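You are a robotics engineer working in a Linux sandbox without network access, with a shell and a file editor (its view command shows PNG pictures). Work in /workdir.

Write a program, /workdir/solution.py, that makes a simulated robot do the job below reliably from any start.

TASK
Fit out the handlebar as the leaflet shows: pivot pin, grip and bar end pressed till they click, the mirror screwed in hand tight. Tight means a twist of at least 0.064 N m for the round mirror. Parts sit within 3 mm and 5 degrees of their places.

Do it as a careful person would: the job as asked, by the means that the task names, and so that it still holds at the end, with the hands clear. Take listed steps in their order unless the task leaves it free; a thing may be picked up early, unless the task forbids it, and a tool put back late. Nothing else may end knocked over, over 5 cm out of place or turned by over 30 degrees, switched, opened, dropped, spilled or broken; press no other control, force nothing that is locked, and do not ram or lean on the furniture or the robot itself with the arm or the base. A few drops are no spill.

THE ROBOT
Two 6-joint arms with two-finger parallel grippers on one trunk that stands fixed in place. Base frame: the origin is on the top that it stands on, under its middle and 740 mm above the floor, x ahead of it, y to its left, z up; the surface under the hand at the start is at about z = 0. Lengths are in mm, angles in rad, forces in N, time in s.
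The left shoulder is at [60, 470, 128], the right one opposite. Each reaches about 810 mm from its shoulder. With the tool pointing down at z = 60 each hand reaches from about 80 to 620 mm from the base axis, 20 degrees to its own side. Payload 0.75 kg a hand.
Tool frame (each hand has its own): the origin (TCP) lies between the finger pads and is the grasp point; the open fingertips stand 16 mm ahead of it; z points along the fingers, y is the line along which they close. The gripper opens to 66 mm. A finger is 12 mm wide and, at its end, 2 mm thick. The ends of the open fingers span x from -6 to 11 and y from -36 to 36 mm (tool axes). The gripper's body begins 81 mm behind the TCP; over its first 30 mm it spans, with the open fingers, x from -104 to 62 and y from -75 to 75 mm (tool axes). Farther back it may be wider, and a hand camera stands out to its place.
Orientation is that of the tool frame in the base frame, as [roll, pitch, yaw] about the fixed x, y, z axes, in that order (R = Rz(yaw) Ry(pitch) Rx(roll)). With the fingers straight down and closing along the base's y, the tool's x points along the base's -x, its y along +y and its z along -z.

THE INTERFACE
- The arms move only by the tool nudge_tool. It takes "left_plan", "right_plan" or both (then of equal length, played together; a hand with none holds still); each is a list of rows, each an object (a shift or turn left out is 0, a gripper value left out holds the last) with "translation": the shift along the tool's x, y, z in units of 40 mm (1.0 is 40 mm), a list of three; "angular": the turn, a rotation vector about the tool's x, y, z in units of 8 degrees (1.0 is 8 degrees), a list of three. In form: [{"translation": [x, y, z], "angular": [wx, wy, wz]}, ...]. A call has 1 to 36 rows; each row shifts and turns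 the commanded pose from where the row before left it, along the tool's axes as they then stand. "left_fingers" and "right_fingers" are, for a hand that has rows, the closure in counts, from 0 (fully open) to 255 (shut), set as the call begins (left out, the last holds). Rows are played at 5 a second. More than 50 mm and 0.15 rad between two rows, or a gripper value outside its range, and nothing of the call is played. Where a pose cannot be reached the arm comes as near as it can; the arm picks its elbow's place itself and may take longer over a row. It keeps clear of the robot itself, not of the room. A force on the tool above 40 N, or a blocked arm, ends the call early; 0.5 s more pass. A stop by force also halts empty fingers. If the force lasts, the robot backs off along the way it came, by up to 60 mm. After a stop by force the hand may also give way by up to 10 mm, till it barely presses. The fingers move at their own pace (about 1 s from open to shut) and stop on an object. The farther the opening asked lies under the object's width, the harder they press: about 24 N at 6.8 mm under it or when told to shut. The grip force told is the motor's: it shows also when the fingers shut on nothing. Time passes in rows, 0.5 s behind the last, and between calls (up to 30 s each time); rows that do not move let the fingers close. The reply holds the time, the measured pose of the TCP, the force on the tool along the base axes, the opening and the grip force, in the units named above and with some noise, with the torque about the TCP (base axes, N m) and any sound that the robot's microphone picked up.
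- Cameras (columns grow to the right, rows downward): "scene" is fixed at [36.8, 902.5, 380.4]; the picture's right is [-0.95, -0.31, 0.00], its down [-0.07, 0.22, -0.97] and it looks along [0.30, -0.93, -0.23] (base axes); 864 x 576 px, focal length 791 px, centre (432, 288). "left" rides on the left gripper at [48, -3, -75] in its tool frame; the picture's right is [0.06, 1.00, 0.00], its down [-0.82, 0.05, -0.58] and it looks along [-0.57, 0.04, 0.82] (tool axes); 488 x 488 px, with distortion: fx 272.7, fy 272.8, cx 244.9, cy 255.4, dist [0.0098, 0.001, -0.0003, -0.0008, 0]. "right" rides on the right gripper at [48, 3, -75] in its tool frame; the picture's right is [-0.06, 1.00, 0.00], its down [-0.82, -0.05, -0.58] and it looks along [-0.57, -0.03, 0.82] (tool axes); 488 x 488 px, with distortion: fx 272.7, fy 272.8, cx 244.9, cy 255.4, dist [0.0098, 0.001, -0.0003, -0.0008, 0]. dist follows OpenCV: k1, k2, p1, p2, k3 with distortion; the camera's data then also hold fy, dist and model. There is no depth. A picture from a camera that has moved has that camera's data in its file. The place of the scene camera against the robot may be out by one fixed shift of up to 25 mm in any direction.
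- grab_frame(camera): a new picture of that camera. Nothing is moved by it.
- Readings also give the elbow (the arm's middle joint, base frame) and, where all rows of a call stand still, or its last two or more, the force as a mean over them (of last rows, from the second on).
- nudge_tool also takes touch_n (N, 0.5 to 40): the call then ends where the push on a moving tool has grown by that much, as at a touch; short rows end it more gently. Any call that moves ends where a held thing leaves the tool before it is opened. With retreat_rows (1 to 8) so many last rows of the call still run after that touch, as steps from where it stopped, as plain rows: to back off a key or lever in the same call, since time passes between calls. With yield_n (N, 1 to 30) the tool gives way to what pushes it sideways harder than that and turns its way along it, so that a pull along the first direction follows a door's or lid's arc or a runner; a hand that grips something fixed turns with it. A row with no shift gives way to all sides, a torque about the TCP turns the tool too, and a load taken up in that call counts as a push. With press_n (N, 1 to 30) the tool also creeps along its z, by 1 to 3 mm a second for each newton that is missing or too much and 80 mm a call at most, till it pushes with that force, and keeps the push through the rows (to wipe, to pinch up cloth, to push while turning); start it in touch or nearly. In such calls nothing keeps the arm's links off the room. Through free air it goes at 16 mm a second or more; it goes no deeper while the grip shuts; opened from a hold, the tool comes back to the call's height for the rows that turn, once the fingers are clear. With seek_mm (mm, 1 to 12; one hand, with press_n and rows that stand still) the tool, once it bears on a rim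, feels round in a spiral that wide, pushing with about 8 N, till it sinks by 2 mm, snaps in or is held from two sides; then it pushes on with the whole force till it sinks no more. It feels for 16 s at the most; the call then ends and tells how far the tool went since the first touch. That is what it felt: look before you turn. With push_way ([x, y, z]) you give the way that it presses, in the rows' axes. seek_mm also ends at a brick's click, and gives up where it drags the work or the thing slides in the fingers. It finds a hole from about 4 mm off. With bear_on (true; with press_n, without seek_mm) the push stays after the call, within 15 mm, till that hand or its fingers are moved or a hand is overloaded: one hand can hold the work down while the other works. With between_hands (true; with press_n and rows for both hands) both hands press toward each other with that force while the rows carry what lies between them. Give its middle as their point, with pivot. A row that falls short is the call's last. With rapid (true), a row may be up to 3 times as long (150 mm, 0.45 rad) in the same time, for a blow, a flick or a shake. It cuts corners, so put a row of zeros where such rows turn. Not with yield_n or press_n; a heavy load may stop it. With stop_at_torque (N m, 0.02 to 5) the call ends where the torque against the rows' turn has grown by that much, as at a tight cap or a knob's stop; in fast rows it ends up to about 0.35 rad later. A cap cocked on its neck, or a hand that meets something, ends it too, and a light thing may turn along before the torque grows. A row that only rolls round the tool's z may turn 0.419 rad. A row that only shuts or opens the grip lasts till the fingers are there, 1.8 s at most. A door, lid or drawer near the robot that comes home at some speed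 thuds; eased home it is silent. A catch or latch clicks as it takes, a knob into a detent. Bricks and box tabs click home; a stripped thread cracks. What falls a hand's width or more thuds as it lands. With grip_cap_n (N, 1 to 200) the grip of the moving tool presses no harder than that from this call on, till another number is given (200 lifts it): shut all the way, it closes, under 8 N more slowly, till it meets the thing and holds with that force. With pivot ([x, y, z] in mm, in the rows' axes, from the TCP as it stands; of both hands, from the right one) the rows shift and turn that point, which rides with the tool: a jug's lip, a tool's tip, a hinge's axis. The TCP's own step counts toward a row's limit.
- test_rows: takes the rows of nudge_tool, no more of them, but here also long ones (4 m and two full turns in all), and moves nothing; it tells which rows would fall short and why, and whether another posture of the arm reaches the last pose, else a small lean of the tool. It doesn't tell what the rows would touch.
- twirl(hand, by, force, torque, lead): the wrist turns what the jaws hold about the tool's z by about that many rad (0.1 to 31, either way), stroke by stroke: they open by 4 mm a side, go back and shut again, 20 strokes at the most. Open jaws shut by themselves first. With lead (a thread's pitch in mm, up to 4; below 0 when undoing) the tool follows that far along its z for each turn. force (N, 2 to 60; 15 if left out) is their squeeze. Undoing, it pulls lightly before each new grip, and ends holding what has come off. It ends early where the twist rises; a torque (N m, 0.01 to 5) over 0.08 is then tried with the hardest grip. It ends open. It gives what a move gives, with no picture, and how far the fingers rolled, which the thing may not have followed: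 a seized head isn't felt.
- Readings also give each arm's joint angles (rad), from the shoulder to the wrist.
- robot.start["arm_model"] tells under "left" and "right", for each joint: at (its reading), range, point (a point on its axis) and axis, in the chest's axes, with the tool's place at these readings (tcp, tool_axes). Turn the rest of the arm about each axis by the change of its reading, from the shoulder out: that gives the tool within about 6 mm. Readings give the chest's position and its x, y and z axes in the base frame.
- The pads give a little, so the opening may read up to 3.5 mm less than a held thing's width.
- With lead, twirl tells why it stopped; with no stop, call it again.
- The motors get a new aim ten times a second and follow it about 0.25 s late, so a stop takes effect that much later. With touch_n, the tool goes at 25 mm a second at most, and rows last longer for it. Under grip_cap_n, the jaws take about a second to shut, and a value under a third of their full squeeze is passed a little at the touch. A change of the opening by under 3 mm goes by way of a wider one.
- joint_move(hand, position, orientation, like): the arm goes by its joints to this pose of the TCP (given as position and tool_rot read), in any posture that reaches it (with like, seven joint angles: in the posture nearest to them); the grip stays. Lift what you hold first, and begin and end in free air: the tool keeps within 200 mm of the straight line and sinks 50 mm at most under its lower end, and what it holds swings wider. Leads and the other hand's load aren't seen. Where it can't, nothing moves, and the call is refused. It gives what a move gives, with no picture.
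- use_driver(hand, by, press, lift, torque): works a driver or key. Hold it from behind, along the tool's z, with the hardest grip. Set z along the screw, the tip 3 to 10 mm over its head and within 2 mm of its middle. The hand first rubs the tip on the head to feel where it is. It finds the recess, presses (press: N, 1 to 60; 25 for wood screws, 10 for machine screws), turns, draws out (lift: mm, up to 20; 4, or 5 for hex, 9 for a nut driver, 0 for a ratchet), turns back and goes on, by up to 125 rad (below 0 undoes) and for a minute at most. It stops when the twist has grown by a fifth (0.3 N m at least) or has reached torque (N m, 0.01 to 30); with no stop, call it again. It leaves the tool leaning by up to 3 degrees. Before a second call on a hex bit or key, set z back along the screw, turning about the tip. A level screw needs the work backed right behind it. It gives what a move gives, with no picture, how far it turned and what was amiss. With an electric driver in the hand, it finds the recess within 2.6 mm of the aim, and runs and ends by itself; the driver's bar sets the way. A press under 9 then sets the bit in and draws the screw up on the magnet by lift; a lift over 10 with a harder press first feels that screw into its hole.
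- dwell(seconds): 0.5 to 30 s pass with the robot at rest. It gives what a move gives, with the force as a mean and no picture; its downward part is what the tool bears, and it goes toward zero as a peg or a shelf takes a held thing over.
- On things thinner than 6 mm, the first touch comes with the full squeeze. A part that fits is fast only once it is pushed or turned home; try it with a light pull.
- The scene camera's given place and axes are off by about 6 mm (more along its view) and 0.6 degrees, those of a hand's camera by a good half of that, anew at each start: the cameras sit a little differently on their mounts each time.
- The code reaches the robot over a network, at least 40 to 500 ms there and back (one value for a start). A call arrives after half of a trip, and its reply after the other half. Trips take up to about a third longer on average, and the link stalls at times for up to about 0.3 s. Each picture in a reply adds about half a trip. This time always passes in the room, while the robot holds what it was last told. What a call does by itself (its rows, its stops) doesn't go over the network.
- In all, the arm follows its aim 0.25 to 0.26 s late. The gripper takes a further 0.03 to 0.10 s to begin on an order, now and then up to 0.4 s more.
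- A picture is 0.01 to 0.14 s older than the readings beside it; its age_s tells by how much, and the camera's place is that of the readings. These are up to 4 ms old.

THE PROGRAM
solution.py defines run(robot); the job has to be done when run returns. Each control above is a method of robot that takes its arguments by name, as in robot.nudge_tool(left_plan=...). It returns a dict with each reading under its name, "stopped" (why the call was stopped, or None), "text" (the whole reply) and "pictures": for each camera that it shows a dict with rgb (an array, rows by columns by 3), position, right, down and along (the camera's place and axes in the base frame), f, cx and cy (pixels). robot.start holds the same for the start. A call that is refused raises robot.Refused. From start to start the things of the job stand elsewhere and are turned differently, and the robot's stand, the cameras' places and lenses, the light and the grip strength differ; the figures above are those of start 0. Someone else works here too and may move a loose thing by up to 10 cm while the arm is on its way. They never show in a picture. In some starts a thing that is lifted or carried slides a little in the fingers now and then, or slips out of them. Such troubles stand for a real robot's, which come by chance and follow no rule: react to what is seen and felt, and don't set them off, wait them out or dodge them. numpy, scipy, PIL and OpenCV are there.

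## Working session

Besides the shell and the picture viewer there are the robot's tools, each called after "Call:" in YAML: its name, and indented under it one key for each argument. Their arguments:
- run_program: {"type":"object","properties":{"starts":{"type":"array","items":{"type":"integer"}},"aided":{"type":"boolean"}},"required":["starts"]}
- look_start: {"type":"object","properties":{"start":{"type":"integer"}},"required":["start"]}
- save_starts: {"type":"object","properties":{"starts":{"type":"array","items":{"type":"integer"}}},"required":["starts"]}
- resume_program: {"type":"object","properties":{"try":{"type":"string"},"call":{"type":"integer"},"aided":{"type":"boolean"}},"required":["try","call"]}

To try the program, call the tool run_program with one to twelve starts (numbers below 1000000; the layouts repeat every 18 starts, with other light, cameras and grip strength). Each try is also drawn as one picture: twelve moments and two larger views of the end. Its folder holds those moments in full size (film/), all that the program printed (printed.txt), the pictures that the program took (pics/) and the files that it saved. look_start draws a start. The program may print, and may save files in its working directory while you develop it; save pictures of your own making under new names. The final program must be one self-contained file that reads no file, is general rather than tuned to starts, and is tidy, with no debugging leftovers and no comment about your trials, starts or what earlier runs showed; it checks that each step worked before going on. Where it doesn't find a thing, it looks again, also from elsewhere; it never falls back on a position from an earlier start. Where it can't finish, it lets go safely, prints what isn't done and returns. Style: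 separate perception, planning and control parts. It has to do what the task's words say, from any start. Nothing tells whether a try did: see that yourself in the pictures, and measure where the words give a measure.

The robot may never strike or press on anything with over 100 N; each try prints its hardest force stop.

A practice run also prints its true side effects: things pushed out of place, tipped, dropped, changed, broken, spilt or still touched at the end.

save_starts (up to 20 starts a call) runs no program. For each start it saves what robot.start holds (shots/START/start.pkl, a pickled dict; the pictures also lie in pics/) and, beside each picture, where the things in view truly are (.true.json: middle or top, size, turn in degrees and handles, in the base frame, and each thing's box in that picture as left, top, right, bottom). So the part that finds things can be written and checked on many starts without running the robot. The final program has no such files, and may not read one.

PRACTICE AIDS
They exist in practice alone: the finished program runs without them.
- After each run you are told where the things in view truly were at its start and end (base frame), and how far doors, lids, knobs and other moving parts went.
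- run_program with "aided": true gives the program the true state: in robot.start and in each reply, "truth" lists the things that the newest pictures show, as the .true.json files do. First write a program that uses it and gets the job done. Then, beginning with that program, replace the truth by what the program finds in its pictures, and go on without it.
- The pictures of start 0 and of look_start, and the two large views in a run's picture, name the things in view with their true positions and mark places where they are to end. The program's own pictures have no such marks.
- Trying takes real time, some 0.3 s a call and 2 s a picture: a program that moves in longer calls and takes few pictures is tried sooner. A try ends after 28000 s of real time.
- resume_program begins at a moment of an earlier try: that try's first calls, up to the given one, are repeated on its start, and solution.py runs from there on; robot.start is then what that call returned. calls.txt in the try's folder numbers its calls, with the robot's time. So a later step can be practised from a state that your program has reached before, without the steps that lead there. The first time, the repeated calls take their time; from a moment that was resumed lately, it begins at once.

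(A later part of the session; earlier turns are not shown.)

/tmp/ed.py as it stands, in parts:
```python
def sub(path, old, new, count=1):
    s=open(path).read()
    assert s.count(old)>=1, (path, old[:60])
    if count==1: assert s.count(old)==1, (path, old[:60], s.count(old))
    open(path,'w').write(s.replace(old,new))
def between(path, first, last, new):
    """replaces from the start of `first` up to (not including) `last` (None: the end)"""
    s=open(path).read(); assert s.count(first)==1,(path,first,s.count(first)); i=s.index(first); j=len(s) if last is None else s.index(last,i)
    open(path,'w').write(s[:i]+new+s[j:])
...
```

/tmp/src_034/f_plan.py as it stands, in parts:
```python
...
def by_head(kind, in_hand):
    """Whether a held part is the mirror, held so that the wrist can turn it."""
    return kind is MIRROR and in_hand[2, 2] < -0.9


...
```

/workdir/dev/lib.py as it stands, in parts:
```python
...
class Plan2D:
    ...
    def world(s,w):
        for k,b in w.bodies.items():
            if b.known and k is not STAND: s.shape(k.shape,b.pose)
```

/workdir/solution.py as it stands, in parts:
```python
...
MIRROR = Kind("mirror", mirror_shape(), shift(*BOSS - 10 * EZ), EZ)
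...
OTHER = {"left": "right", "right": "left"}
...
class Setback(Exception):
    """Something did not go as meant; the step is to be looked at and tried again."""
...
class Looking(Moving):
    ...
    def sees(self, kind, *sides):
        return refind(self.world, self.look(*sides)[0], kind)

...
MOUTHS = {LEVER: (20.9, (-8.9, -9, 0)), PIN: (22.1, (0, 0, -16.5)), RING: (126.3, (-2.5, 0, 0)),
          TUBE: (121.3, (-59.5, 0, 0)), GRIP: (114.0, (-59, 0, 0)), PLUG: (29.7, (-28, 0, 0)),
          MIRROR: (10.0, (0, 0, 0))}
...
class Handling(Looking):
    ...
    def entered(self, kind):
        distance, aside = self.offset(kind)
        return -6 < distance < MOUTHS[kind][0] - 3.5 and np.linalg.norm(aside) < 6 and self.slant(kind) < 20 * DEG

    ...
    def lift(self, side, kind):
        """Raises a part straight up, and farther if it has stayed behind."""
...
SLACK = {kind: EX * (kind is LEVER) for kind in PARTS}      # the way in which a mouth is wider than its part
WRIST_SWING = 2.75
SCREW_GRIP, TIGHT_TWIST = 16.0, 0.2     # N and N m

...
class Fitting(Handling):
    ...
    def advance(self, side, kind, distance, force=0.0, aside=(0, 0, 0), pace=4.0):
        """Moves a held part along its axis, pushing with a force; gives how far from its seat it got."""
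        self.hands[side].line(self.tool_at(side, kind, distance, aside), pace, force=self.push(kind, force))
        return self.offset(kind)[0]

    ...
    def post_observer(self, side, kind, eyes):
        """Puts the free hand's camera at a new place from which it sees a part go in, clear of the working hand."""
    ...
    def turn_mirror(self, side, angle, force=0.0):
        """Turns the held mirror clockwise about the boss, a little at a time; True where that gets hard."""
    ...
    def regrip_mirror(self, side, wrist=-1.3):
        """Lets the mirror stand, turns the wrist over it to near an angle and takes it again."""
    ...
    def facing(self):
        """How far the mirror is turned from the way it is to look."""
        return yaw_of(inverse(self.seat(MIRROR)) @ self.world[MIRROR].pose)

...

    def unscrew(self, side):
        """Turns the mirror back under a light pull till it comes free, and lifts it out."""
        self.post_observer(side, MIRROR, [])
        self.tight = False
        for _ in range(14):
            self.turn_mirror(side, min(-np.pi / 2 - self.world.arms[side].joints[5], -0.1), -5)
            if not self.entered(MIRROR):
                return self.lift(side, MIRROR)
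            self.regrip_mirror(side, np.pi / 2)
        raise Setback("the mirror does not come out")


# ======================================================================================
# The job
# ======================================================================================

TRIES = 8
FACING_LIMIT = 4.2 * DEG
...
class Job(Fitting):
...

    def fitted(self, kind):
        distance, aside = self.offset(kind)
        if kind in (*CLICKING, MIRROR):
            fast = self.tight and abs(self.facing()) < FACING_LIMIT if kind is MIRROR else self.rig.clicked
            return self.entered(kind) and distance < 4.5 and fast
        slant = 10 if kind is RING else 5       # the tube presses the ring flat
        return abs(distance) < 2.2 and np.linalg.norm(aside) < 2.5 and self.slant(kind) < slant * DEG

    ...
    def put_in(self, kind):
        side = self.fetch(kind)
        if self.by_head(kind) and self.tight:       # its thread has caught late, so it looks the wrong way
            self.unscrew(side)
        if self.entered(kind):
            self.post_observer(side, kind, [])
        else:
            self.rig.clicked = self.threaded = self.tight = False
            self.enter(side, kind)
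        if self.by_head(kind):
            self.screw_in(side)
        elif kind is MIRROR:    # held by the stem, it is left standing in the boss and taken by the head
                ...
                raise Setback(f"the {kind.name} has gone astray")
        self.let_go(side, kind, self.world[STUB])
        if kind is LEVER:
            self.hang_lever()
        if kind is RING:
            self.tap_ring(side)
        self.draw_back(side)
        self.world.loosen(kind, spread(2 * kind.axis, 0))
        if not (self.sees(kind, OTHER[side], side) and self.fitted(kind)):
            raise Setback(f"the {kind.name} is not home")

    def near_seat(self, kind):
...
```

```bash
cd /workdir; cat src/g_control.py; cat dev/hooks.py dev/full.py dev/face.py dev/late.py; cat /tmp/ed.py
```

```text
# ======================================================================================
# Control
# ======================================================================================

STIFFNESS = np.array([190.0, 300, 320, 70, 170, 16]) * 1000      # N mm / rad, for each joint
LANDING = 0.002                                                 # scatter of a joint that stick-slips to rest
MAX_ROWS = 36
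FULL_GRIP = 200


class Setback(Exception):
    """Something did not go as meant; the step is to be looked at and tried again."""

    def __init__(self, message, tries=1):
        super().__init__(message)
        self.tries = tries      # how many of a step's tries it uses up


def dead_band(side, joints):
    """The middle and the half width of the commands, less the reading, at which each joint stays put."""
    links = posture(side, joints)
    drop = jacobian(side, joints, links.tool[:3, 3] - 110 * links.tool[:3, 2])[2]
    elbow = UPPER_ARM * np.sin(joints[1] + ELBOW_OFFSET)
    upper = np.array([2.6, 1.8 - 0.019 * elbow, 0, 1.9, 3.2, 2.3])
    lower = np.array([-2.6, -25.6 + 0.015 * drop[1] - 0.072 * elbow, -12.7, -1.9, -3.6, -1.4])
    return ((upper + lower) / 2 + drop * (0, 0, 0, 0.083, 0.047, 0)) / 1000, (upper - lower) / 2000


class Hand:
    """Moves one arm's tool to true poses, making up for sag and for the joints' friction."""

    def __init__(self, rig, side):
        self.rig, self.side, self.arm = rig, side, rig.world.arms[side]
        self.command, self.command_known = self.arm.reading, False
        self.lean = np.zeros(6)         # where in its dead band each joint's command stands, -1 to 1
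        self.trim = np.zeros(6)

    @property
    def pose(self):
        return self.arm.pose

    def joints_for(self, tool):
        return solve_joints(self.side, self.arm.reading_for(tool))

    def aim(self, joints, force=(0, 0, 0)):
        """The command that brings the joints to these readings and pushes with a force there."""
        middle, half = dead_band(self.side, joints)
        push = jacobian(self.side, joints)[:3].T @ force / STIFFNESS
        return posture(self.side, np.clip(joints + middle + self.trim + self.lean * half + push, *JOINT_ENDS)).tool

    def aims_along(self, path, force=(0, 0, 0)):
        aims, before = [], self.arm.joints
        for tool in path:
            joints = self.joints_for(tool)
            self.lean = np.clip(self.lean + (joints - before) / LANDING, -1, 1)
            aims.append(self.aim(joints, force))
            before = joints
        return aims

    def rows(self, aims):
        """Relative rows that lead the command through these poses."""
        rows = []
        for aim in aims:
            step = step_between(self.command, aim)
            count = int(max(np.linalg.norm(step[:3]) / 48, np.linalg.norm(step[3:]) / 0.145)) + 1
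            poses = [blend(self.command, aim, i / count) for i in range(count + 1)]
            for step in map(step_between, poses, poses[1:]):
                rows.append({"translation": (step[:3] / 40).tolist(), "angular": (step[3:] / (8 * DEG)).tolist()})
            self.command = aim
        return rows

    def lose_command(self):
        self.command, self.command_known = self.arm.reading, False
        self.lean[:] = 0

    def fix_command(self):
        """Rows are relative, so after a stop the command is set to a known pose again, in free air."""
        if not self.command_known:
            self.lean[:] = 0
            self.command, self.command_known = self.aim(self.arm.joints), True
            with contextlib.suppress(Setback):      # if that is refused, the reading stands in for the command
                self.rig.call("joint_move", hand=self.side, position=self.command[:3, 3].tolist(),
                              orientation=Rotation.from_matrix(self.command[:3, :3]).as_euler("xyz").tolist(),
                              like=list(self.rig.reply[self.side + "_joint angles"]))

    def rest(self, joints):
        """The command in the middle of the dead band, at which the arm neither creeps nor presses."""
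        self.lean[:] = 0
        return self.aim(joints)

    def follow(self, path, pace=32.0, force=None, **options):
        """Runs along true poses, so many mm a row. With a force, it is still pushing at the end."""
        path = paced([self.pose, *path], pace)
        aims = self.aims_along(path, np.zeros(3) if force is None else force)
        aims.append(aims[-1])
        if force is None:
            aims.append(self.rest(self.joints_for(path[-1])))
        self.rig.play({self: aims}, **options)

    def travel(self, path):
        self.trim *= 0.5
        self.fix_command()
        self.follow(path)

    def line(self, goal, pace=12.0, **options):
        self.follow(straight_path(self.pose, goal, pace / 2), pace, **options)

    def relax(self):
        self.rig.play({self: [self.rest(self.arm.joints)]})

    def settle(self, goal, frame=None, within=0.7, turn=DEG, tries=4):
        """Brings a frame on the tool to its goal in free air, by short pulses of the fewest joints."""
        frame = goal if frame is None else frame
        weights = np.kron(np.eye(2), frame[:3, :3].T) / np.r_[np.ones(3) * within, np.ones(3) * turn][:, None]
        for _ in range(tries):
            wanted = self.joints_for(goal) - self.arm.joints
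            point = frame[:3, 3] - goal[:3, 3] + self.arm.reading[:3, 3]
            effect = weights @ jacobian(self.side, self.arm.joints, point)
            if np.abs(effect @ wanted).max() < 1:
                return True
            change = cheapest_change(effect, wanted)
            target = self.arm.joints + change
            self.lean = np.sign(change)
            self.rig.play({self: [self.aim(target)] * 2 + [self.rest(target)]})
            self.trim += np.clip(0.25 * (target - self.arm.joints), -0.001, 0.001) * (change != 0)
        return False

    def grip(self, width, cap=FULL_GRIP):
        counts = int(np.clip(round(255 * (1 - width / OPEN)), 0, 255))
        self.rig.play({self: [self.command]}, **{self.side + "_fingers": counts}, grip_cap_n=cap)


def cheapest_change(effect, wanted):
    """The joint steps that leave the least error, given that each joint that moves lands with scatter."""
    best, miss = (np.inf, None), effect @ wanted
    for moved in itertools.product((False, True), repeat=6):
        moved, change = np.array(moved), np.zeros(6)
        if moved.any():
            change[moved] = np.linalg.lstsq(effect[:, moved], miss, rcond=None)[0]
            cost = np.sum((effect @ change - miss) ** 2) + LANDING ** 2 * np.sum(effect[:, moved] ** 2)
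            best = min(best, (cost, change), key=lambda option: option[0])
    return best[1]


def paced(path, pace):
    """Poses about a pace apart along a path, closer together where it starts and ends."""
    steps = np.array(list(map(step_between, path, path[1:])))
    lengths = np.maximum(np.linalg.norm(steps[:, :3], axis=1), 200 * np.linalg.norm(steps[:, 3:], axis=1)) + 1e-6
    marks = np.cumsum(lengths)
    count = int(marks[-1] / pace) + 1
    shares = np.r_[0.5, np.ones(count - 1), 0.5] if count > 1 else np.ones(1)
    at = np.cumsum(shares) / shares.sum() * marks[-1]
    index = np.minimum(np.searchsorted(marks, at), len(marks) - 1)
    return [path[i] @ step_pose(steps[i] * (1 - (marks[i] - mark) / lengths[i])) for i, mark in zip(index, at)]


class Rig:
    """The link to the robot. Every reply goes to the world's estimate."""

    def __init__(self, robot):
        self.robot, self.reply = robot, robot.start
        self.world = World(robot.start)
        self.hands = {side: Hand(self, side) for side in SHOULDERS}
        self.clicked = False

    def call(self, control, **arguments):
        try:
            self.reply = getattr(self.robot, control)(**arguments)
        except self.robot.Refused as refusal:
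            for hand in self.hands.values():
                hand.lose_command()
            raise Setback(f"the robot refused a move ({refusal})") from refusal
        for arm in self.world.arms.values():
            arm.take(self.reply)
        self.clicked |= "snap" in str(self.reply.get("heard"))
        return self.reply

    def play(self, aims, **options):
        """Leads the commands of one hand or both through their poses."""
        plans = {hand: hand.rows(poses) for hand, poses in aims.items()}
        count = max(map(len, plans.values()))
        for plan in plans.values():
            plan += [{"translation": [0, 0, 0]}] * (count - len(plan))
        for first in range(0, count, MAX_ROWS):
            rows = {hand.side + "_plan": plan[first:first + MAX_ROWS] for hand, plan in plans.items()}
            reply = self.call("nudge_tool", **rows, **options)
            if reply["stopped"] or "out of reach" in reply["text"]:
                for hand in plans:
                    hand.lose_command()
                raise Setback(f"a move ended early ({reply['stopped'] or 'out of reach'})")

    def pictures(self, *sides):
        """New views, taken with the arms at rest and freshly read."""
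        self.call("dwell", seconds=0.5)
        taken = [self.robot.grab_frame(camera=side)["pictures"][side] for side in sides]
        return {side: self.world.view(side, picture) for side, picture in zip(sides, taken)}


# ---------------- development hooks (never part of the final program) ----------------
import os, pickle, time as _time, io
np.set_printoptions(suppress=True, linewidth=200, precision=2)
_LOG = open('log.txt', 'w'); _N = [0]; _T0 = _time.time(); _TRUTH = {}
def log(*a):
    print('[%d %ds]' % (_N[0], _time.time() - _T0), *a, file=_LOG, flush=True)
def say(*a):
    print('[%d]' % _N[0], *a); log(*a)
_USUAL = tuple(a + b for a in ('left_', 'right_') for b in ('position', 'tool_rot', 'wrist_force', 'torque', 'gripper_width', 'finger_force', 'joint angles', 'elbow', 'mean force')) + ('time_s', 'chest', 'left joints allow', 'right joints allow', 'head pan', 'hardest press', 'stops so far')
class _Robot:
    def __init__(s, robot): s._r = robot; s.start = robot.start; s.Refused = robot.Refused; _note(robot.start)
    def __getattr__(s, name):
        def f(**kw):
            r = getattr(s._r, name)(**kw); _N[0] += 1; _note(r)
            extra = [l for l in r['text'].splitlines() if not l.startswith(_USUAL) and l.strip()] if name != 'grab_frame' else []
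            keys = {k: v for k, v in r.items() if not k.startswith(_USUAL) and k not in ('text', 'pictures', 'truth') and v is not None}
            if extra: log('REPLY', name, str(extra)[:200])
            if name != 'grab_frame': log('   call', name, 'L', r['left_position'], r['left_wrist_force'], r['left_gripper_width'], 'R', r['right_position'], r['right_wrist_force'], r['right_gripper_width'], 't', r['time_s'])
            return r
        return f
def _note(r):
    for t in r.get('truth') or []: _TRUTH[t['name']] = t
_NAMES = {'handlebar stub': STUB, 'lever board': LEVER_BOARD, 'grip board': GRIP_BOARD}
def put_truth(w):
    T = _TRUTH
    for n, k in _NAMES.items():
        if n in T: w.put(k, flat_pose(*T[n]['centre'][:2], T[n]['yaw'] * DEG), flat_spread(1, .5))
    for k, (b, p) in HOLDERS.items():
        if w[b].known: w.put(k, w[b].pose @ p, spread(1, .7), w[b])
    if 'pivot pin' in T: w.put(PIN, shift(*T['pivot pin']['centre']), spread([2, 2, .7], .2))
    if 'brake lever' in T:
        t = T['brake lever']; w.put(LEVER, flat_pose(*t['centre'][:2], t['yaw'] * DEG, t['centre'][2]) @ shift(-73, -14, 0), spread([3, 3, 2], [2 + t['tilt'] * .7, 1.5 + t['tilt'] * .3, 1.5]))
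    if 'handlebar leaflet' in T:
        t = T['handlebar leaflet']; w.put(LEAFLET, flat_pose(*t['centre'][:2], (t['yaw'] + 90) * DEG) @ shift(-96.5), flat_spread(3, 1))
def truth_of(*words):
    return [(t['name'], t['centre'], t.get('yaw'), t.get('tilt')) for n, t in _TRUTH.items() if any(w in n for w in words)]
os.makedirs('ov', exist_ok=True)
_view, _observe = World.view, World.observe
def _my_view(self, side, picture):
    v = _view(self, side, picture); v.tag = '%03d_%s' % (_N[0], side[0]); v.picture = picture
    v.overlay = cv2.resize((255 * (np.clip(v.rgb[..., ::-1], 0, 255) / 255) ** .75).astype('uint8'), None, fx=2, fy=2, interpolation=cv2.INTER_CUBIC); v.k = 0
    cv2.imwrite('ov/%s.jpg' % v.tag, v.overlay); _dump(v, self, side)
    return v
def _dump(v, w, side):
    pickle.dump(dict(side=side, picture={k: x for k, x in v.picture.items() if k != 'rgb'}, balance=w.arms[side].balance, mount=w.arms[side].mount,
                     arms={s: (a.pose, a.width, a.reading) for s, a in w.arms.items()}, bodies={k.name: b.pose for k, b in w.bodies.items() if b.known}), open('ov/%s.pkl' % v.tag, 'wb'))
def _my_observe(self, view, side, kind, *a, **kw):
    rel = lambda: inverse(self.arms[side].pose) @ self[kind].pose
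    before = rel(); fit = _observe(self, view, side, kind, *a, **kw)
    if fit.count:
        d = step_between(before, rel()); (kind in PARTS or kind is STUB or not fit.taken or np.abs(d[:3]).max() > 4) and log('  see', view.tag, kind.name, 'OK' if fit.taken else 'NO', 'sup %.2f n %d like %.2f' % (fit.support, fit.count, likeness(kind.shape, view, fit.pose)), 'S' * int(fit.searched), 'moved', d[:3].round(1), (d[3:] / DEG).round(1))
        self.aim(view, side, kind); e = outline(kind.shape, self[kind].pose, view, 3.0)
        colour = [(0, 255, 255), (255, 0, 255), (0, 255, 0), (0, 128, 255), (255, 255, 0)][view.k % 5] if fit.taken else (0, 0, 255); view.k += 1
        for u in (view.pixels(place(self[kind].pose, e.points)) + .5) * 2 - .5: cv2.circle(view.overlay, tuple(np.round(u * 16).astype(int)), 12, colour, -1, cv2.LINE_AA, 4)
        cv2.imwrite('ov/%s.jpg' % view.tag, view.overlay); _dump(view, self, side)
    return fit
World.view, World.observe = _my_view, _my_observe
class _P(pickle.Pickler):
    def persistent_id(s, o):
        if isinstance(o, Kind): return ('kind', o.name)
        if isinstance(o, _Robot): return ('robot', 0)
        if isinstance(o, type) and globals().get(o.__name__) is o: return ('class', o.__name__)
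def checkpoint(job, name):
    with open('ck_%s.pkl' % name, 'wb') as f: _P(f).dump((_N[0], job, {k: v for k, v in _TRUTH.items()}))
    log('checkpoint', name)
def restore(robot, run, name):
    class U(pickle.Unpickler):
        def persistent_load(s, p):
            if p[0] == 'kind': return next(k for k in globals().values() if isinstance(k, Kind) and k.name == p[1])
            return robot if p[0] == 'robot' else globals()[p[1]]
    _N[0], job, T = U(open('/workdir/runs/%s/ck_%s.pkl' % (run, name), 'rb')).load(); _TRUTH.update(T)
    for a in job.world.arms.values():
        was = a.reading; a.take(robot.start); log('restore diff', step_between(was, a.reading))
    return job
_settle = Hand.settle
def _my_settle(self, goal, point=None, *a, **kw):
    n = _N[0]; e0 = step_between(goal, self.pose); ok = _settle(self, goal, point, *a, **kw); e = step_between(goal, self.pose)
    log('  settle', self.side, ok, _N[0] - n, 'from', e0[:3].round(1), (e0[3:] / DEG).round(1), 'to', e[:3].round(1), (e[3:] / DEG).round(1), 'trim', (self.trim * 1e3).round(1)); return ok
Hand.settle = _my_settle

_DATA = []
_play = Rig.play
def _my_play(self, aims, **o):
    try: _play(self, aims, **o)
    finally:
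        for h in aims:
            if h.command_known: _DATA.append((h.side, h.command, h.arm.reading, h.arm.force, h.arm.torque))
        pickle.dump(_DATA, open('joints.pkl', 'wb'))
Rig.play = _my_play
def state(job, side, kind, note=''):
    d, a = job.offset(kind); rel = inverse(job.seat(kind)) @ job.world[kind].pose
    ang = rotation_vector(turn_between(kind.axis, rel[:3, :3] @ kind.axis)) if kind is not LEVER else rotation_vector(rel)
    arm = job.hands[side].arm
    log(note, kind.name, 'd %.1f' % d, 'aside', a.round(1), 'ang', (ang / DEG).round(1), 'F', (job.seat(kind)[:3, :3].T @ arm.force).round(0), 'w', arm.width)
def true_state(job, kind):
    n = [k for k in _TRUTH if kind.name in k]
    s = _TRUTH['handlebar stub']; S = flat_pose(*s['centre'][:2], s['yaw'] * DEG)
    for k in n: t = _TRUTH[k]; log('  TRUE', k, place(inverse(S), t['centre']).round(1), 'yaw', round(t['yaw'] - s['yaw'], 1), 'tilt', t.get('tilt'), 'stub', s['centre'], s['yaw'])
# full run with logging
import traceback
def _wrap(cls, name, after=None):
    f = getattr(cls, name)
    def g(self, *a, **k):
        short = [x.name if isinstance(x, Kind) else x for x in a if isinstance(x, (Kind, str, int, float))]
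        log('>', name, *short); t = _time.process_time()
        r = f(self, *a, **k)
        if after: after(self, r, *a, **k)
        return r
    setattr(cls, name, g)
def _st(note): return lambda self, r, side, kind, *a, **k: state(self, side, kind, note + ' %s' % (np.round(a[:2], 1) if note == 'adv' else ''))
for _n in ('survey', 'overview', 'check_stub', 'find', 'confirm', 'locate', 'study', 'park'): _wrap(Looking if _n != 'park' else Moving, _n)
for _n in ('hover', 'take', 'pick_up', 'pass_on', 'hand_over', 'let_go', 'lay_down', 'arrange_stub', 'slide_stub', 'draw_back'): _wrap(Handling, _n)
for _n in ('present', 'post_observer', 'line_up', 'enter', 'drive', 'tap_ring', 'regrip_mirror', 'screw_in'): _wrap(Fitting, _n)
_wrap(Job, 'recover'); _wrap(Job, 'put_in', lambda self, r, kind: state(self, WORKERS[kind], kind, 'put in')); _wrap(Fitting, 'nestle_lever', lambda self, r, side: state(self, side, LEVER, 'nestled'))
_adv, _watch, _wig, _turn = Fitting.advance, Fitting.watch, Fitting.wiggle, Fitting.turn_mirror
def _my_adv(self, side, kind, distance, force=0.0, *a, **k):
    r = _adv(self, side, kind, distance, force, *a, **k); state(self, side, kind, 'adv to %.1f f %.0f' % (distance, force)); return r
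def _my_watch(self, side, kind, *a): r = _watch(self, side, kind, *a); state(self, side, kind, 'watched %s' % r); return r
def _my_wig(self, side, kind, *a): log('wiggle', kind.name); _wig(self, side, kind, *a); state(self, side, kind, 'wiggled')
def _my_turn(self, side, *a, **k):
    r = _turn(self, side, *a, **k); state(self, side, MIRROR, 'turned %s %s tz %s' % (np.round(a, 2), r, self.hands[side].arm.torque)); return r
Fitting.advance, Fitting.watch, Fitting.wiggle, Fitting.turn_mirror = _my_adv, _my_watch, _my_wig, _my_turn
_sight = sightings
def sightings(world, view, side, kind):
    r = _sight(world, view, side, kind); log('  sightings', getattr(view, 'tag', ''), kind.name, ['%.2f %s r%d' % (s.merit, s.spot[:2, 3].round(), RESTS[kind].index(s.rest) if s.rest in RESTS[kind] else 9) for s in r[:3]]); return r
_attempt = Job.attempt
def _my_attempt(self, name, step):
    if name in _DONE or _ONLY and name.startswith(('fit', 'check')) and not any(name == 'fit the ' + k.name for k in _ONLY): return True
    ok = _attempt(self, name, step); _DONE.append(name) if ok else 0; self._done = list(_DONE)
    kind = next((k for k in PARTS if name.endswith(k.name)), None)
    log('STEP', name, ok, 'sim %d s cpu %d s' % (self.rig.reply['time_s'], _time.process_time()))
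    if kind and _TRUTH: true_state(self, kind)
    checkpoint(self, '%d' % len(_DONE))
    if _STOP and name.endswith(_STOP): raise SystemExit
    return ok
Job.attempt = _my_attempt
_ONLY = None; _DONE = []; _STOP = None; _RESUME = None
_print = print
def print(*a, **k):
    _print(*a, **k)
    if not k and not str(a[0]).startswith('['): log('PRINT', *a)
def run(robot):
    robot = _Robot(robot)
    job = restore(robot, *_RESUME) if _RESUME else Job(robot)
    _DONE[:] = getattr(job, '_done', [])
    try: job.carry_out()
    except SystemExit: pass
    except Exception: say(traceback.format_exc()[-1500:])
# dev only: mirror facing
_ONLY = [MIRROR]
_screw = Fitting.screw_in
def _my_screw(self, side):
    say('entered at %.1f d %.1f wrist %.2f depth %.1f' % (self.facing() / DEG, self.offset(MIRROR)[0], self.hands[side].arm.joints[5], self.head_depth()))
    _screw(self, side)
Fitting.screw_in = _my_screw
_gauge = Handling.gauge_mirror
def _my_gauge(self, side):
    a = self.head_depth(); _gauge(self, side)
    if self.head_depth() - a > 1: say('SUNK from %.1f to %.1f at width %.1f' % (a, self.head_depth(), self.hands[side].arm.width))
Handling.gauge_mirror = _my_gauge
_fit = Job.fit
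def _my_fit(self, kind):
    _fit(self, kind)
    if kind is MIRROR: say('facing %.1f' % (self.facing() / DEG))
Job.fit = _my_fit
# dev only: makes the thread catch late the first time (variants by chance), to practise the unscrewing
_LATE = []
_st0 = Fitting.start_thread
def _my_start(self, side):
    if not _LATE:
        _LATE.append(1); self.advance(side, MIRROR, 3, 5); self.hands[side].line(shift(z=2.5) @ self.hands[side].pose, 2); say('pulled to d %.1f' % self.offset(MIRROR)[0])
    _st0(self, side)
Fitting.start_thread = _my_start
_uns = Fitting.unscrew
def _my_uns(self, side):
    say('unscrew from facing %.1f' % (self.facing() / DEG)); _uns(self, side); say('unscrewed, d %.1f' % self.offset(MIRROR)[0])
Fitting.unscrew = _my_uns
def sub(path, old, new, count=1):
    s=open(path).read()
    assert s.count(old)>=1, (path, old[:60])
    if count==1: assert s.count(old)==1, (path, old[:60], s.count(old))
    open(path,'w').write(s.replace(old,new))
def between(path, first, last, new):
    """replaces from the start of `first` up to (not including) `last` (None: the end)"""
    s=open(path).read(); assert s.count(first)==1,(path,first,s.count(first)); i=s.index(first); j=len(s) if last is None else s.index(last,i)
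    open(path,'w').write(s[:i]+new+s[j:])
A,B,T,C,D,E,F,G,H,I=('/workdir/src/'+n+'.py' for n in 'a_geometry b_shapes b_tarm c_vision d_world e_detect f_plan g_control h_skills i_fitting'.split())
```

```bash
cd /workdir; ls runs | tail -12; grep -v "call " runs/036_start88/log.txt | grep -v "  see\|settle" | cut -c1-190 | sed -n '/unscrew from/,$p' | head -90
```

```text
035_start84
035_start85
035_start86
035_start87
036_start88
036_start89
036_start90
036_start91
036_start92
036_start93
036_start94
036_start95
[248 680s] unscrew from facing -14.9
[248 680s] > post_observer left mirror
[252 696s] turned [-2.11 -5.  ] False tz [-0.07 -0.26 -0.03] mirror d -1.1 aside [0.  0.5 0. ] ang [-0.1  0.1  0. ] F [-8. -2. -1.] w 19.5
[252 696s] > regrip_mirror left 1.5707963267948966
[252 696s] > let_go left mirror
[264 722s] turned [-3.15 -5.  ] False tz [-0.23 -0.16 -0.05] mirror d 0.8 aside [-0.   0.7  0. ] ang [ 0. -0.  0.] F [-7. -1. -2.] w 19.5
[264 722s] > regrip_mirror left 1.5707963267948966
[264 722s] > let_go left mirror
[276 749s] turned [-3.16 -5.  ] False tz [-0.23 -0.17 -0.02] mirror d 1.5 aside [ 0.3 -0.1  0. ] ang [-0.1 -0.   0. ] F [-9. -1. -1.] w 19.5
[276 749s] > regrip_mirror left 1.5707963267948966
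[276 749s] > let_go left mirror
[288 774s] turned [-3.15 -5.  ] False tz [-0.25 -0.28 -0.04] mirror d 1.9 aside [ 0.4 -0.5  0. ] ang [-0.2 -0.1  0. ] F [-8. -3.  0.] w 19.5
[288 774s] > regrip_mirror left 1.5707963267948966
[288 774s] > let_go left mirror
[300 797s] turned [-3.15 -5.  ] False tz [-0.22 -0.17 -0.05] mirror d 2.8 aside [ 1.  -0.5  0. ] ang [-0.1 -0.2  0. ] F [-10.  -3.   0.] w 19.5
[300 797s] > regrip_mirror left 1.5707963267948966
[300 797s] > let_go left mirror
[312 817s] turned [-3.15 -5.  ] False tz [-0.25 -0.19 -0.04] mirror d 3.4 aside [ 0.5 -0.   0. ] ang [-0.1 -0.2  0. ] F [-11.  -3.  -1.] w 19.8
[312 817s] > regrip_mirror left 1.5707963267948966
[312 817s] > let_go left mirror
[331 847s] turned [-3.14 -5.  ] False tz [-0.16 -0.22 -0.07] mirror d 3.9 aside [ 0.8 -0.6  0. ] ang [-0.2 -0.2  0. ] F [-10.  -2.  -0.] w 19.5
[331 847s] > regrip_mirror left 1.5707963267948966
[331 847s] > let_go left mirror
[350 880s] turned [-3.15 -5.  ] False tz [ 0.09 -0.13 -0.06] mirror d 4.5 aside [-0.2 -0.2  0. ] ang [-0.2  0.   0. ] F [-10.  -2.  -0.] w 19.8
[350 880s] > regrip_mirror left 1.5707963267948966
[350 880s] > let_go left mirror
[369 916s] turned [-3.14 -5.  ] False tz [ 0.07 -0.08  0.  ] mirror d 5.1 aside [0.4 0.7 0. ] ang [-0.1 -0.2  0. ] F [-6. -1. -3.] w 19.5
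[369 916s] > regrip_mirror left 1.5707963267948966
[369 916s] > let_go left mirror
[388 953s] turned [-3.14 -5.  ] False tz [ 0.07 -0.07 -0.02] mirror d 5.2 aside [0.5 0.7 0. ] ang [ 0.  -0.1  0. ] F [-4. -1. -1.] w 19.5
[388 953s] > regrip_mirror left 1.5707963267948966
[388 953s] > let_go left mirror
[407 994s] turned [-3.15 -5.  ] False tz [ 0.02 -0.07 -0.01] mirror d 5.1 aside [1. 1. 0.] ang [-0.  -0.2  0. ] F [-4. -1. -3.] w 19.5
[407 994s] > regrip_mirror left 1.5707963267948966
[407 994s] > let_go left mirror
[426 1033s] turned [-3.15 -5.  ] False tz [-0.1  -0.13 -0.04] mirror d 5.1 aside [0.6 0.9 0. ] ang [ 0.1 -0.1  0. ] F [-10.  -2.   1.] w 19.5
[426 1033s] > regrip_mirror left 1.5707963267948966
[426 1033s] > let_go left mirror
[445 1075s] turned [-3.14 -5.  ] False tz [ 0.03 -0.08 -0.05] mirror d 5.2 aside [0.7 1.3 0. ] ang [ 0.1 -0.3  0. ] F [-8. -1. -0.] w 19.5
[445 1075s] > regrip_mirror left 1.5707963267948966
[445 1075s] > let_go left mirror
[464 1111s] turned [-3.12 -5.  ] False tz [ 0.05 -0.04 -0.01] mirror d 5.0 aside [0.4 0.3 0. ] ang [-0.  -0.3  0. ] F [-9. -4.  0.] w 19.5
[464 1111s] > regrip_mirror left 1.5707963267948966
[464 1111s] > let_go left mirror
[472 1124s] PRINT fit the mirror: the mirror does not come out
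[472 1124s] > recover
[477 1132s] > put_in mirror
[477 1132s] > post_observer left mirror
[478 1147s] entered at -74.4 d 5.1 wrist 1.58 depth 6.0
[478 1147s] > screw_in left
[480 1153s] turned [1.17 3.  ] False tz [ 0.34 -0.06  0.05] mirror d 4.6 aside [0.6 0.3 0. ] ang [-0.1 -0.3  0. ] F [-3.  1. 10.] w 19.8
[480 1153s] > regrip_mirror left
[480 1153s] > let_go left mirror
[493 1181s] turned [3.29 3.  ] False tz [0.11 0.15 0.03] mirror d 4.6 aside [-1.4 -0.7  0. ] ang [-0.4  0.1  0. ] F [2. 0. 7.] w 19.5
[493 1181s] > regrip_mirror left
[493 1181s] > let_go left mirror
[505 1211s] turned [3.14 3.  ] False tz [0.15 0.27 0.  ] mirror d 3.6 aside [ 0.7 -0.1  0. ] ang [-0.2 -0.4  0. ] F [9. 3. 5.] w 19.5
[505 1211s] > regrip_mirror left
[505 1211s] > let_go left mirror
[517 1238s] turned [3.15 0.  ] False tz [-0.03  0.23  0.  ] mirror d 2.8 aside [ 0.6 -0.   0. ] ang [-0.2 -0.2  0. ] F [-3. -2.  3.] w 19.5
[517 1238s] > regrip_mirror left
[517 1238s] > let_go left mirror
[530 1269s] turned [3.33 0.  ] False tz [-0.07  0.19  0.05] mirror d 2.1 aside [0.4 0.  0. ] ang [-0.2 -0.2  0. ] F [5. 2. 0.] w 19.8
[530 1269s] > regrip_mirror left
[530 1269s] > let_go left mirror
[543 1303s] turned [3.2 0. ] False tz [0.03 0.23 0.09] mirror d 3.8 aside [ 4.  -0.7  0. ] ang [-0.2 -0.7  0. ] F [1. 0. 3.] w 20.5
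[543 1303s] > regrip_mirror left
[543 1303s] > let_go left mirror
[555 1330s] turned [3.14 0.  ] False tz [0.   0.23 0.06] mirror d 1.1 aside [0.1 0.1 0. ] ang [-0.  -0.2  0. ] F [5. 1. 8.] w 19.8
[555 1330s] > regrip_mirror left
[555 1330s] > let_go left mirror
[567 1356s] turned [3.16 0.  ] False tz [-0.01  0.07  0.02] mirror d 0.6 aside [ 0.4 -0.2  0. ] ang [-0.2 -0.4  0. ] F [-6. -1.  2.] w 19.5
[567 1356s] > regrip_mirror left
[567 1356s] > let_go left mirror
[583 1389s] turned [3.14 0.  ] True tz [-0.17  0.01  0.38] mirror d -0.4 aside [0.6 0.1 0. ] ang [-0.1 -0.4  0. ] F [-5. -2.  3.] w 19.8
[583 1389s] > let_go left mirror
[585 1391s] > draw_back left
[590 1397s] PRINT fit the mirror: the mirror is not home
[590 1397s] > recover
[594 1402s] > locate mirror
[594 1402s] > study mirror
[597 1409s] > put_in mirror
[597 1409s] > pick_up mirror
[597 1409s] > take left mirror
[597 1409s] > hover left mirror
[608 1431s] unscrew from facing -89.0
[608 1431s] > post_observer left mirror
[610 1439s] turned [-0.27 -5.  ] False tz [-0.16 -0.04 -0.13] mirror d -0.8 aside [0.9 0.2 0. ] ang [ 0.  -0.3  0. ] F [4. 0. 1.] w 19.5
[610 1439s] > regrip_mirror left 1.5707963267948966
[610 1439s] > let_go left mirror
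```

```bash
cd /workdir; grep -v "call " runs/036_start91/log.txt | grep -v "  see\|settle\|^.*> " | cut -c1-190 | sed -n '/pulled to/,$p' | head -90
```

```text
[94 341s] pulled to d 8.1
[95 343s] adv to 3.0 f 5 mirror d 4.8 aside [-0.1  0.8  0. ] ang [ 0.3 -0.1  0. ] F [ 4.  4. 20.] w 19.6
[98 355s] turned [2.16 3.  ] False tz [-0.28 -0.34  0.04] mirror d 4.6 aside [0.3 1.3 0. ] ang [0.2 0.1 0. ] F [-4. -5. -0.] w 19.6
[110 388s] turned [3.15 3.  ] False tz [0.   0.09 0.07] mirror d 4.0 aside [-0.1  0.5  0. ] ang [ 0.1 -0.   0. ] F [-5. -3. -0.] w 19.8
[122 418s] turned [3.17 0.  ] False tz [-0.08 -0.2   0.05] mirror d 3.7 aside [ 0.1 -0.4  0. ] ang [-0.1  0.1  0. ] F [-6. -5.  0.] w 19.8
[134 448s] turned [3.15 0.  ] False tz [ 0.04 -0.24  0.03] mirror d 3.0 aside [-0.4 -0.   0. ] ang [-0.   0.1  0. ] F [-7. -7. -0.] w 19.8
[146 487s] turned [3.15 0.  ] False tz [-0.15  0.08  0.03] mirror d 2.6 aside [-0.8 -0.   0. ] ang [-0.1  0.3  0. ] F [-5. -4.  0.] w 19.8
[158 524s] turned [3.15 0.  ] False tz [-0.15 -0.29  0.06] mirror d 1.8 aside [-0.5  0.2  0. ] ang [-0.1  0.1  0. ] F [-7. -7. -1.] w 19.8
[170 563s] turned [3.15 0.  ] False tz [-0.04  0.12  0.04] mirror d 1.5 aside [-0.3 -0.   0. ] ang [-0.  0.  0.] F [ 6.  6. -1.] w 19.8
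[189 618s] turned [3.16 0.  ] False tz [-0.32 -0.04  0.03] mirror d -0.2 aside [-0.6 -0.5  0. ] ang [-0.1  0.2  0. ] F [-8. -7. -4.] w 19.8
[202 647s] turned [3.14 0.  ] True tz [0.14 0.11 0.48] mirror d -0.7 aside [-0.2 -0.7  0. ] ang [-0.2  0.2  0. ] F [6. 3. 1.] w 21.3
[209 656s] PRINT fit the mirror: the mirror is not home
[225 695s] unscrew from facing -15.1
[230 711s] turned [-2.43 -5.  ] False tz [ 0.34  0.04 -0.07] mirror d 0.2 aside [0.5 0.7 0. ] ang [ 0.2 -0.1  0. ] F [1. 1. 0.] w 19.6
[242 739s] turned [-3.15 -5.  ] False tz [-0.02 -0.16 -0.04] mirror d 0.5 aside [-0.1  0.7  0. ] ang [0.1 0.  0. ] F [-9. -7.  0.] w 19.8
[254 771s] turned [-3.15 -5.  ] False tz [-0.31 -0.21 -0.01] mirror d 2.0 aside [0.  0.5 0. ] ang [-0.   0.1  0. ] F [-11.  -7.  -3.] w 19.8
[266 798s] turned [-3.14 -5.  ] False tz [ 0.09 -0.06 -0.01] mirror d 2.0 aside [0.6 0.4 0. ] ang [ 0.1 -0.2  0. ] F [-5. -5. -1.] w 19.8
[278 821s] turned [-3.15 -5.  ] False tz [ 0.23 -0.01 -0.03] mirror d 2.6 aside [0.7 1.1 0. ] ang [ 0.2 -0.2  0. ] F [-4. -2.  0.] w 19.8
[290 844s] turned [-3.14 -5.  ] False tz [-0.12 -0.24  0.  ] mirror d 2.9 aside [ 0.6 -0.   0. ] ang [-0.1 -0.2  0. ] F [-8. -7. -1.] w 19.8
[302 869s] turned [-3.15 -5.  ] False tz [-0.27 -0.18 -0.03] mirror d 4.1 aside [0.4 1.2 0. ] ang [ 0.2 -0.3  0. ] F [-7. -3. -0.] w 19.8
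[321 907s] turned [-3.15 -5.  ] False tz [ 0.02 -0.1  -0.03] mirror d 4.4 aside [0.4 0.8 0. ] ang [ 0.2 -0.2  0. ] F [-5. -5.  0.] w 19.8
[340 949s] turned [-3.15 -5.  ] False tz [-0.09 -0.09  0.  ] mirror d 5.0 aside [1.3 0.7 0. ] ang [ 0.1 -0.3  0. ] F [-7. -4. -0.] w 19.8
[359 991s] turned [-3.14 -5.  ] False tz [-0.14 -0.13  0.  ] mirror d 6.6 aside [ 0.9 -0.   0. ] ang [ 0.2 -0.4  0. ] F [-8. -6. -4.] w 19.8
[360 994s] unscrewed, d 36.5
[365 1012s] watched True mirror d 22.3 aside [-0.   1.2  0. ] ang [-1.  -0.9  0. ] F [5. 3. 1.] w 19.8
[370 1034s] watched True mirror d 23.0 aside [-0.   0.5  0. ] ang [-0.6 -1.1  0. ] F [ 0. -0. -3.] w 19.8
[374 1041s] watched True mirror d 17.4 aside [-2.4  2.1  0. ] ang [0.1 0.  0. ] F [-5. -4. -6.] w 19.8
[382 1057s] watched True mirror d 10.7 aside [-0.5  1.   0. ] ang [-0.4 -0.4  0. ] F [-4. -3. -5.] w 19.8
[390 1072s] watched True mirror d 9.8 aside [-0.6 -0.5  0. ] ang [-0.3 -0.7  0. ] F [4. 3. 1.] w 19.8
[391 1075s] adv to 5.0 f 2 mirror d 6.1 aside [ 0.4 -0.6  0. ] ang [-0.1 -0.5  0. ] F [-5. -2. 10.] w 19.8
[394 1081s] watched True mirror d 5.9 aside [-0.7 -0.2  0. ] ang [0.1 0.  0. ] F [-5. -3. 10.] w 19.8
[394 1081s] entered at 0.3 d 5.9 wrist -2.54 depth 10.5
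[395 1083s] adv to 3.0 f 5 mirror d 5.9 aside [-0.3  0.4  0. ] ang [ 0.3 -0.2  0. ] F [-1. -2. 15.] w 19.8
[402 1106s] turned [5.28 3.  ] False tz [-0.28 -0.15  0.04] mirror d 4.6 aside [-0.2 -1.2  0. ] ang [-0.3  0.2  0. ] F [-9. -8. -3.] w 19.8
[414 1134s] turned [3.14 0.  ] False tz [0.27 0.19 0.01] mirror d 3.4 aside [0.1 0.9 0. ] ang [ 0.1 -0.2  0. ] F [11. 10.  4.] w 19.8
[426 1160s] turned [3.14 0.  ] False tz [-0.05  0.09  0.01] mirror d 2.9 aside [-0.4 -0.2  0. ] ang [-0.1 -0.   0. ] F [-7. -5.  0.] w 19.8
[438 1188s] turned [3.14 0.  ] False tz [-0.07  0.18  0.02] mirror d 1.9 aside [-0.5  0.1  0. ] ang [-0.1  0.   0. ] F [0. 1. 4.] w 19.8
[450 1221s] turned [3.15 0.  ] False tz [-0.32 -0.07  0.05] mirror d 1.2 aside [0.3 0.  0. ] ang [-0.2 -0.   0. ] F [-9. -8. -0.] w 19.8
[462 1255s] turned [3.14 0.  ] False tz [-0.22  0.07  0.04] mirror d 0.7 aside [-0.1  0.5  0. ] ang [ 0.  -0.2  0. ] F [-0.  0.  1.] w 19.8
[481 1303s] turned [3.15 0.  ] False tz [0.11 0.16 0.05] mirror d -0.6 aside [0.7 1.1 0. ] ang [ 0.2 -0.4  0. ] F [-3. -2.  2.] w 19.8
[493 1333s] turned [3.14 0.  ] True tz [-0.19 -0.12  0.49] mirror d -0.5 aside [ 1.7 -0.9  0. ] ang [-0.1 -0.4  0. ] F [-7. -7.  1.] w 20.9
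[500 1343s] put in mirror d -0.2 aside [1.1 0.2 0. ] ang [ 0.1 -0.3  0. ] F [ 1.  0. -1.] w 65.9
[500 1343s] facing -0.1
[500 1343s] STEP fit the mirror True sim 1118 s cpu 105 s
[500 1343s] checkpoint 4
[502 1351s] STEP clear the hands True sim 1130 s cpu 106 s
[502 1351s] checkpoint 5
[502 1351s] PRINT The handlebar is fitted out.
--
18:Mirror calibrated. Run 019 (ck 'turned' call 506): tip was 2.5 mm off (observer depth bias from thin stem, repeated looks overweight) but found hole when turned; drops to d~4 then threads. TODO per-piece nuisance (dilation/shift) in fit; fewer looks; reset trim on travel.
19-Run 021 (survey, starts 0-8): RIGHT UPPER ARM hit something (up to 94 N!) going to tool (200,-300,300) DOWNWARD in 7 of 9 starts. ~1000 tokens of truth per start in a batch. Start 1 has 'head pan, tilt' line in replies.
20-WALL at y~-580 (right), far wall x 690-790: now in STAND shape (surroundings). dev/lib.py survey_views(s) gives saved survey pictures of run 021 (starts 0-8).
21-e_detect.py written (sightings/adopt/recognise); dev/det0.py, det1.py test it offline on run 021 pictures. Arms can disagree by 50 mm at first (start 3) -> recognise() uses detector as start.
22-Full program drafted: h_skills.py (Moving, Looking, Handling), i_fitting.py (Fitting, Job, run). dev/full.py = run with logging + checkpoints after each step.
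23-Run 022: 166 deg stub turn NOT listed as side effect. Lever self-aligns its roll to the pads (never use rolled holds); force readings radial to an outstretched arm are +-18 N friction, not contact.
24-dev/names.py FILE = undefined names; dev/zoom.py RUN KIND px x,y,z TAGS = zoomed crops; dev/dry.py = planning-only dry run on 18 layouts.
--
28:Run 024 (12 starts aided: 2,4,6,8,9,11-17): 11 OK; start 12 ring missed+knocked flat (no recovery); 4: pin not found at first, mirror 15 tries; 13: arm meets own body at bar end; 14: lever slipped out twice
29:Run 030 (clean build /tmp/clean_030.py, unaided, starts 100-111): 12/12 parts seated, BUT mirror ends facing backwards (leaflet: glass away from lever, rel yaw 0). End yaw = yaw at thread catch (exactly 4 turns). dev/endcheck.py checks end states.
30:Run 031 (dev/thread.py): insert at rel yaw 0 + push + turn on => ends within 1 deg. NEVER turn backward at the start of the thread (arm blocked / mirror comes out). 70: grip board not found; 69: force stop + out of reach loop.
31:Window 12: mirror keyed (goes in at yaw 0, pre-push), sinking gauged by width, aim clipped to joint ends. dev/face.py = mirror-only with facing log
```

```bash
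cd /workdir; cp -r src /tmp/src_036; cat > /tmp/e1.py <<'EOF'
exec(open('/tmp/ed.py').read())
between(I, "    def unscrew(self, side):", "\n\n# ======================================================================================\n# The job", '''    def unscrew(self, side):
        """Turns the mirror back under a light pull till it is past the end of its thread, and lifts it out."""
        arm, turned = self.world.arms[side], 0.0
        self.post_observer(side, MIRROR, [])
        self.tight = False
        for _ in range(14):
            wrist = arm.joints[5]
            self.turn_mirror(side, min(-np.pi / 2 - wrist, -0.1), -5)
            turned += wrist - arm.joints[5]
            if turned > THREAD_TURN + 0.5:
                self.advance(side, MIRROR, MOUTHS[MIRROR][0] + 1)
            if not self.entered(MIRROR):
                self.threaded = False
                return self.lift(side, MIRROR)
            self.regrip_mirror(side, np.pi / 2)
        raise Setback("the mirror does not come out")
''')
sub(I, "WRIST_SWING = 2.75\n", "WRIST_SWING, THREAD_TURN = 2.75, 8 * np.pi\n")
sub(I, '''        if not (self.sees(kind, OTHER[side], side) and self.fitted(kind)):
            raise Setback(f"the {kind.name} is not home")
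''', '''        if not self.sees(kind, OTHER[side], side):
            raise Setback(f"the {kind.name} is not seen in its seat")
        if kind is MIRROR and self.looks_amiss():
            raise Setback("the mirror is tight but looks the wrong way", tries=3)
        if not self.fitted(kind):
            raise Setback(f"the {kind.name} is not home")
''')
sub(I, '''            fast = self.tight and abs(self.facing()) < FACING_LIMIT if kind is MIRROR else self.rig.clicked
''', '''            fast = self.tight and not self.looks_amiss() if kind is MIRROR else self.rig.clicked
''')
sub(I, '''    def fitted(self, kind):
''', '''    def looks_amiss(self):
        """Whether the mirror has got tight facing the wrong way, as it does where its thread catches late."""
        return self.tight and abs(self.facing()) > FACING_LIMIT

    def fitted(self, kind):
''')
sub(I, '''        if self.by_head(kind) and self.tight:       # its thread has caught late, so it looks the wrong way
''', '''        if self.by_head(kind) and self.looks_amiss():
''')
EOF
python /tmp/e1.py && ./build.sh dev/full.py dev/face.py dev/late.py && python dev/names.py solution.py | grep -v "unused local" | head; cat dev/sink.py; sed -n '/^def head_holds/,/^def /p;/^def by_head/,/^def /p;/^def keyed/,/^def /p' src/f_plan.py
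```

```text
3010 solution.py
unused globals ['_st', 'io', 'put_truth', 'truth_of']
unused methods ['persistent_id']
long lines [2842, 2848, 2849, 2851, 2865, 2867, 2869, 2874, 2878, 2879, 2884, 2886, 2887, 2910, 2911, 2925, 2927, 2931, 2943, 2944, 2945, 2946, 2947, 2950, 2951, 2952, 2954, 2958, 2961, 2986, 2992, 3004, 3009]
# dev only: takes the mirror higher than believed, or lets it fall, to practise the recovery
import json as _json
_V = []; _BLIND = [False]
def _variant(robot):
    if not _V:
        c = next(t['centre'] for t in robot.start['truth'] if t['name'] == 'handlebar stub')
        def centre(n):
            for f in ('scene', 'left', 'right'):
                for t in _json.load(open('/workdir/shots/%d/pics/000_%s.true.json' % (n, f)))['things']:
                    if t['name'] == 'handlebar stub': return t['centre']
            return [0, 0, 0]
        n = min(range(18), key=lambda n: np.linalg.norm(np.array(centre(n)) - c))
        _V.extend([[('S', 20), ('S', 31), ('T', 22), ('T', 30), ('D', 0), ('D', .3)][n % 6], False]); say('VARIANT', _V[0])
    return _V[0]
_hov = Handling.hover
def _my_hover(self, side, kind, options):
    hold = _hov(self, side, kind, options); v, s = _variant(self.rig.robot)
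    if kind is MIRROR and v in 'ST' and not _V[1]:
        _V[1] = True; _BLIND[0] = v == 'T'; self.world[kind].local = self.world[kind].local @ shift(z=s)
    return hold
Handling.hover = _my_hover
_g2 = Handling.gauge_mirror
Handling.gauge_mirror = lambda self, side: None if _BLIND[0] else _g2(self, side)
_travel = Hand.travel
def _my_travel(self, path):
    w = self.rig.world; v, s = _variant(self.rig.robot)
    if w[MIRROR].parent is self.arm:
        _BLIND[0] = False
        if v == 'D' and not _V[1]:
            _V[1] = True
            if s: p = paced([self.pose, *path], 10); _travel(self, p[:int(s * len(p)) + 1])
            else: self.line(shift(-14, -10, 0) @ self.pose)
            say('DROP at', w[MIRROR].pose[:3, 3].round())
            self.grip(self.arm.width + 14); self.line(self.pose @ shift(z=-15)); self.grip(0); self.lose_command()
            raise Setback('let go on purpose')
    _travel(self, path)
Hand.travel = _my_travel
def head_holds():
    """The holds in which the wrist can turn the mirror."""
    return pinches([(0, 1.2, MIRROR_HEAD)], 10, HEAD_WIDTH, (0,), 0, pad=0)


def stem_holds(heights, tilts, best_tilt):
def by_head(kind, in_hand):
    """Whether a held part is the mirror, held so that the wrist can turn it."""
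    return kind is MIRROR and in_hand[2, 2] < -0.9


def keyed(kind, in_hand):
def keyed(kind, in_hand):
    """Whether a held part has to go in at the roll of its seat. The mirror's thread is a whole number of turns long."""
    return kind is LEVER or by_head(kind, in_hand)


def plan_mating(side, kind, seat, in_hand, distances, width, solids, least):
```

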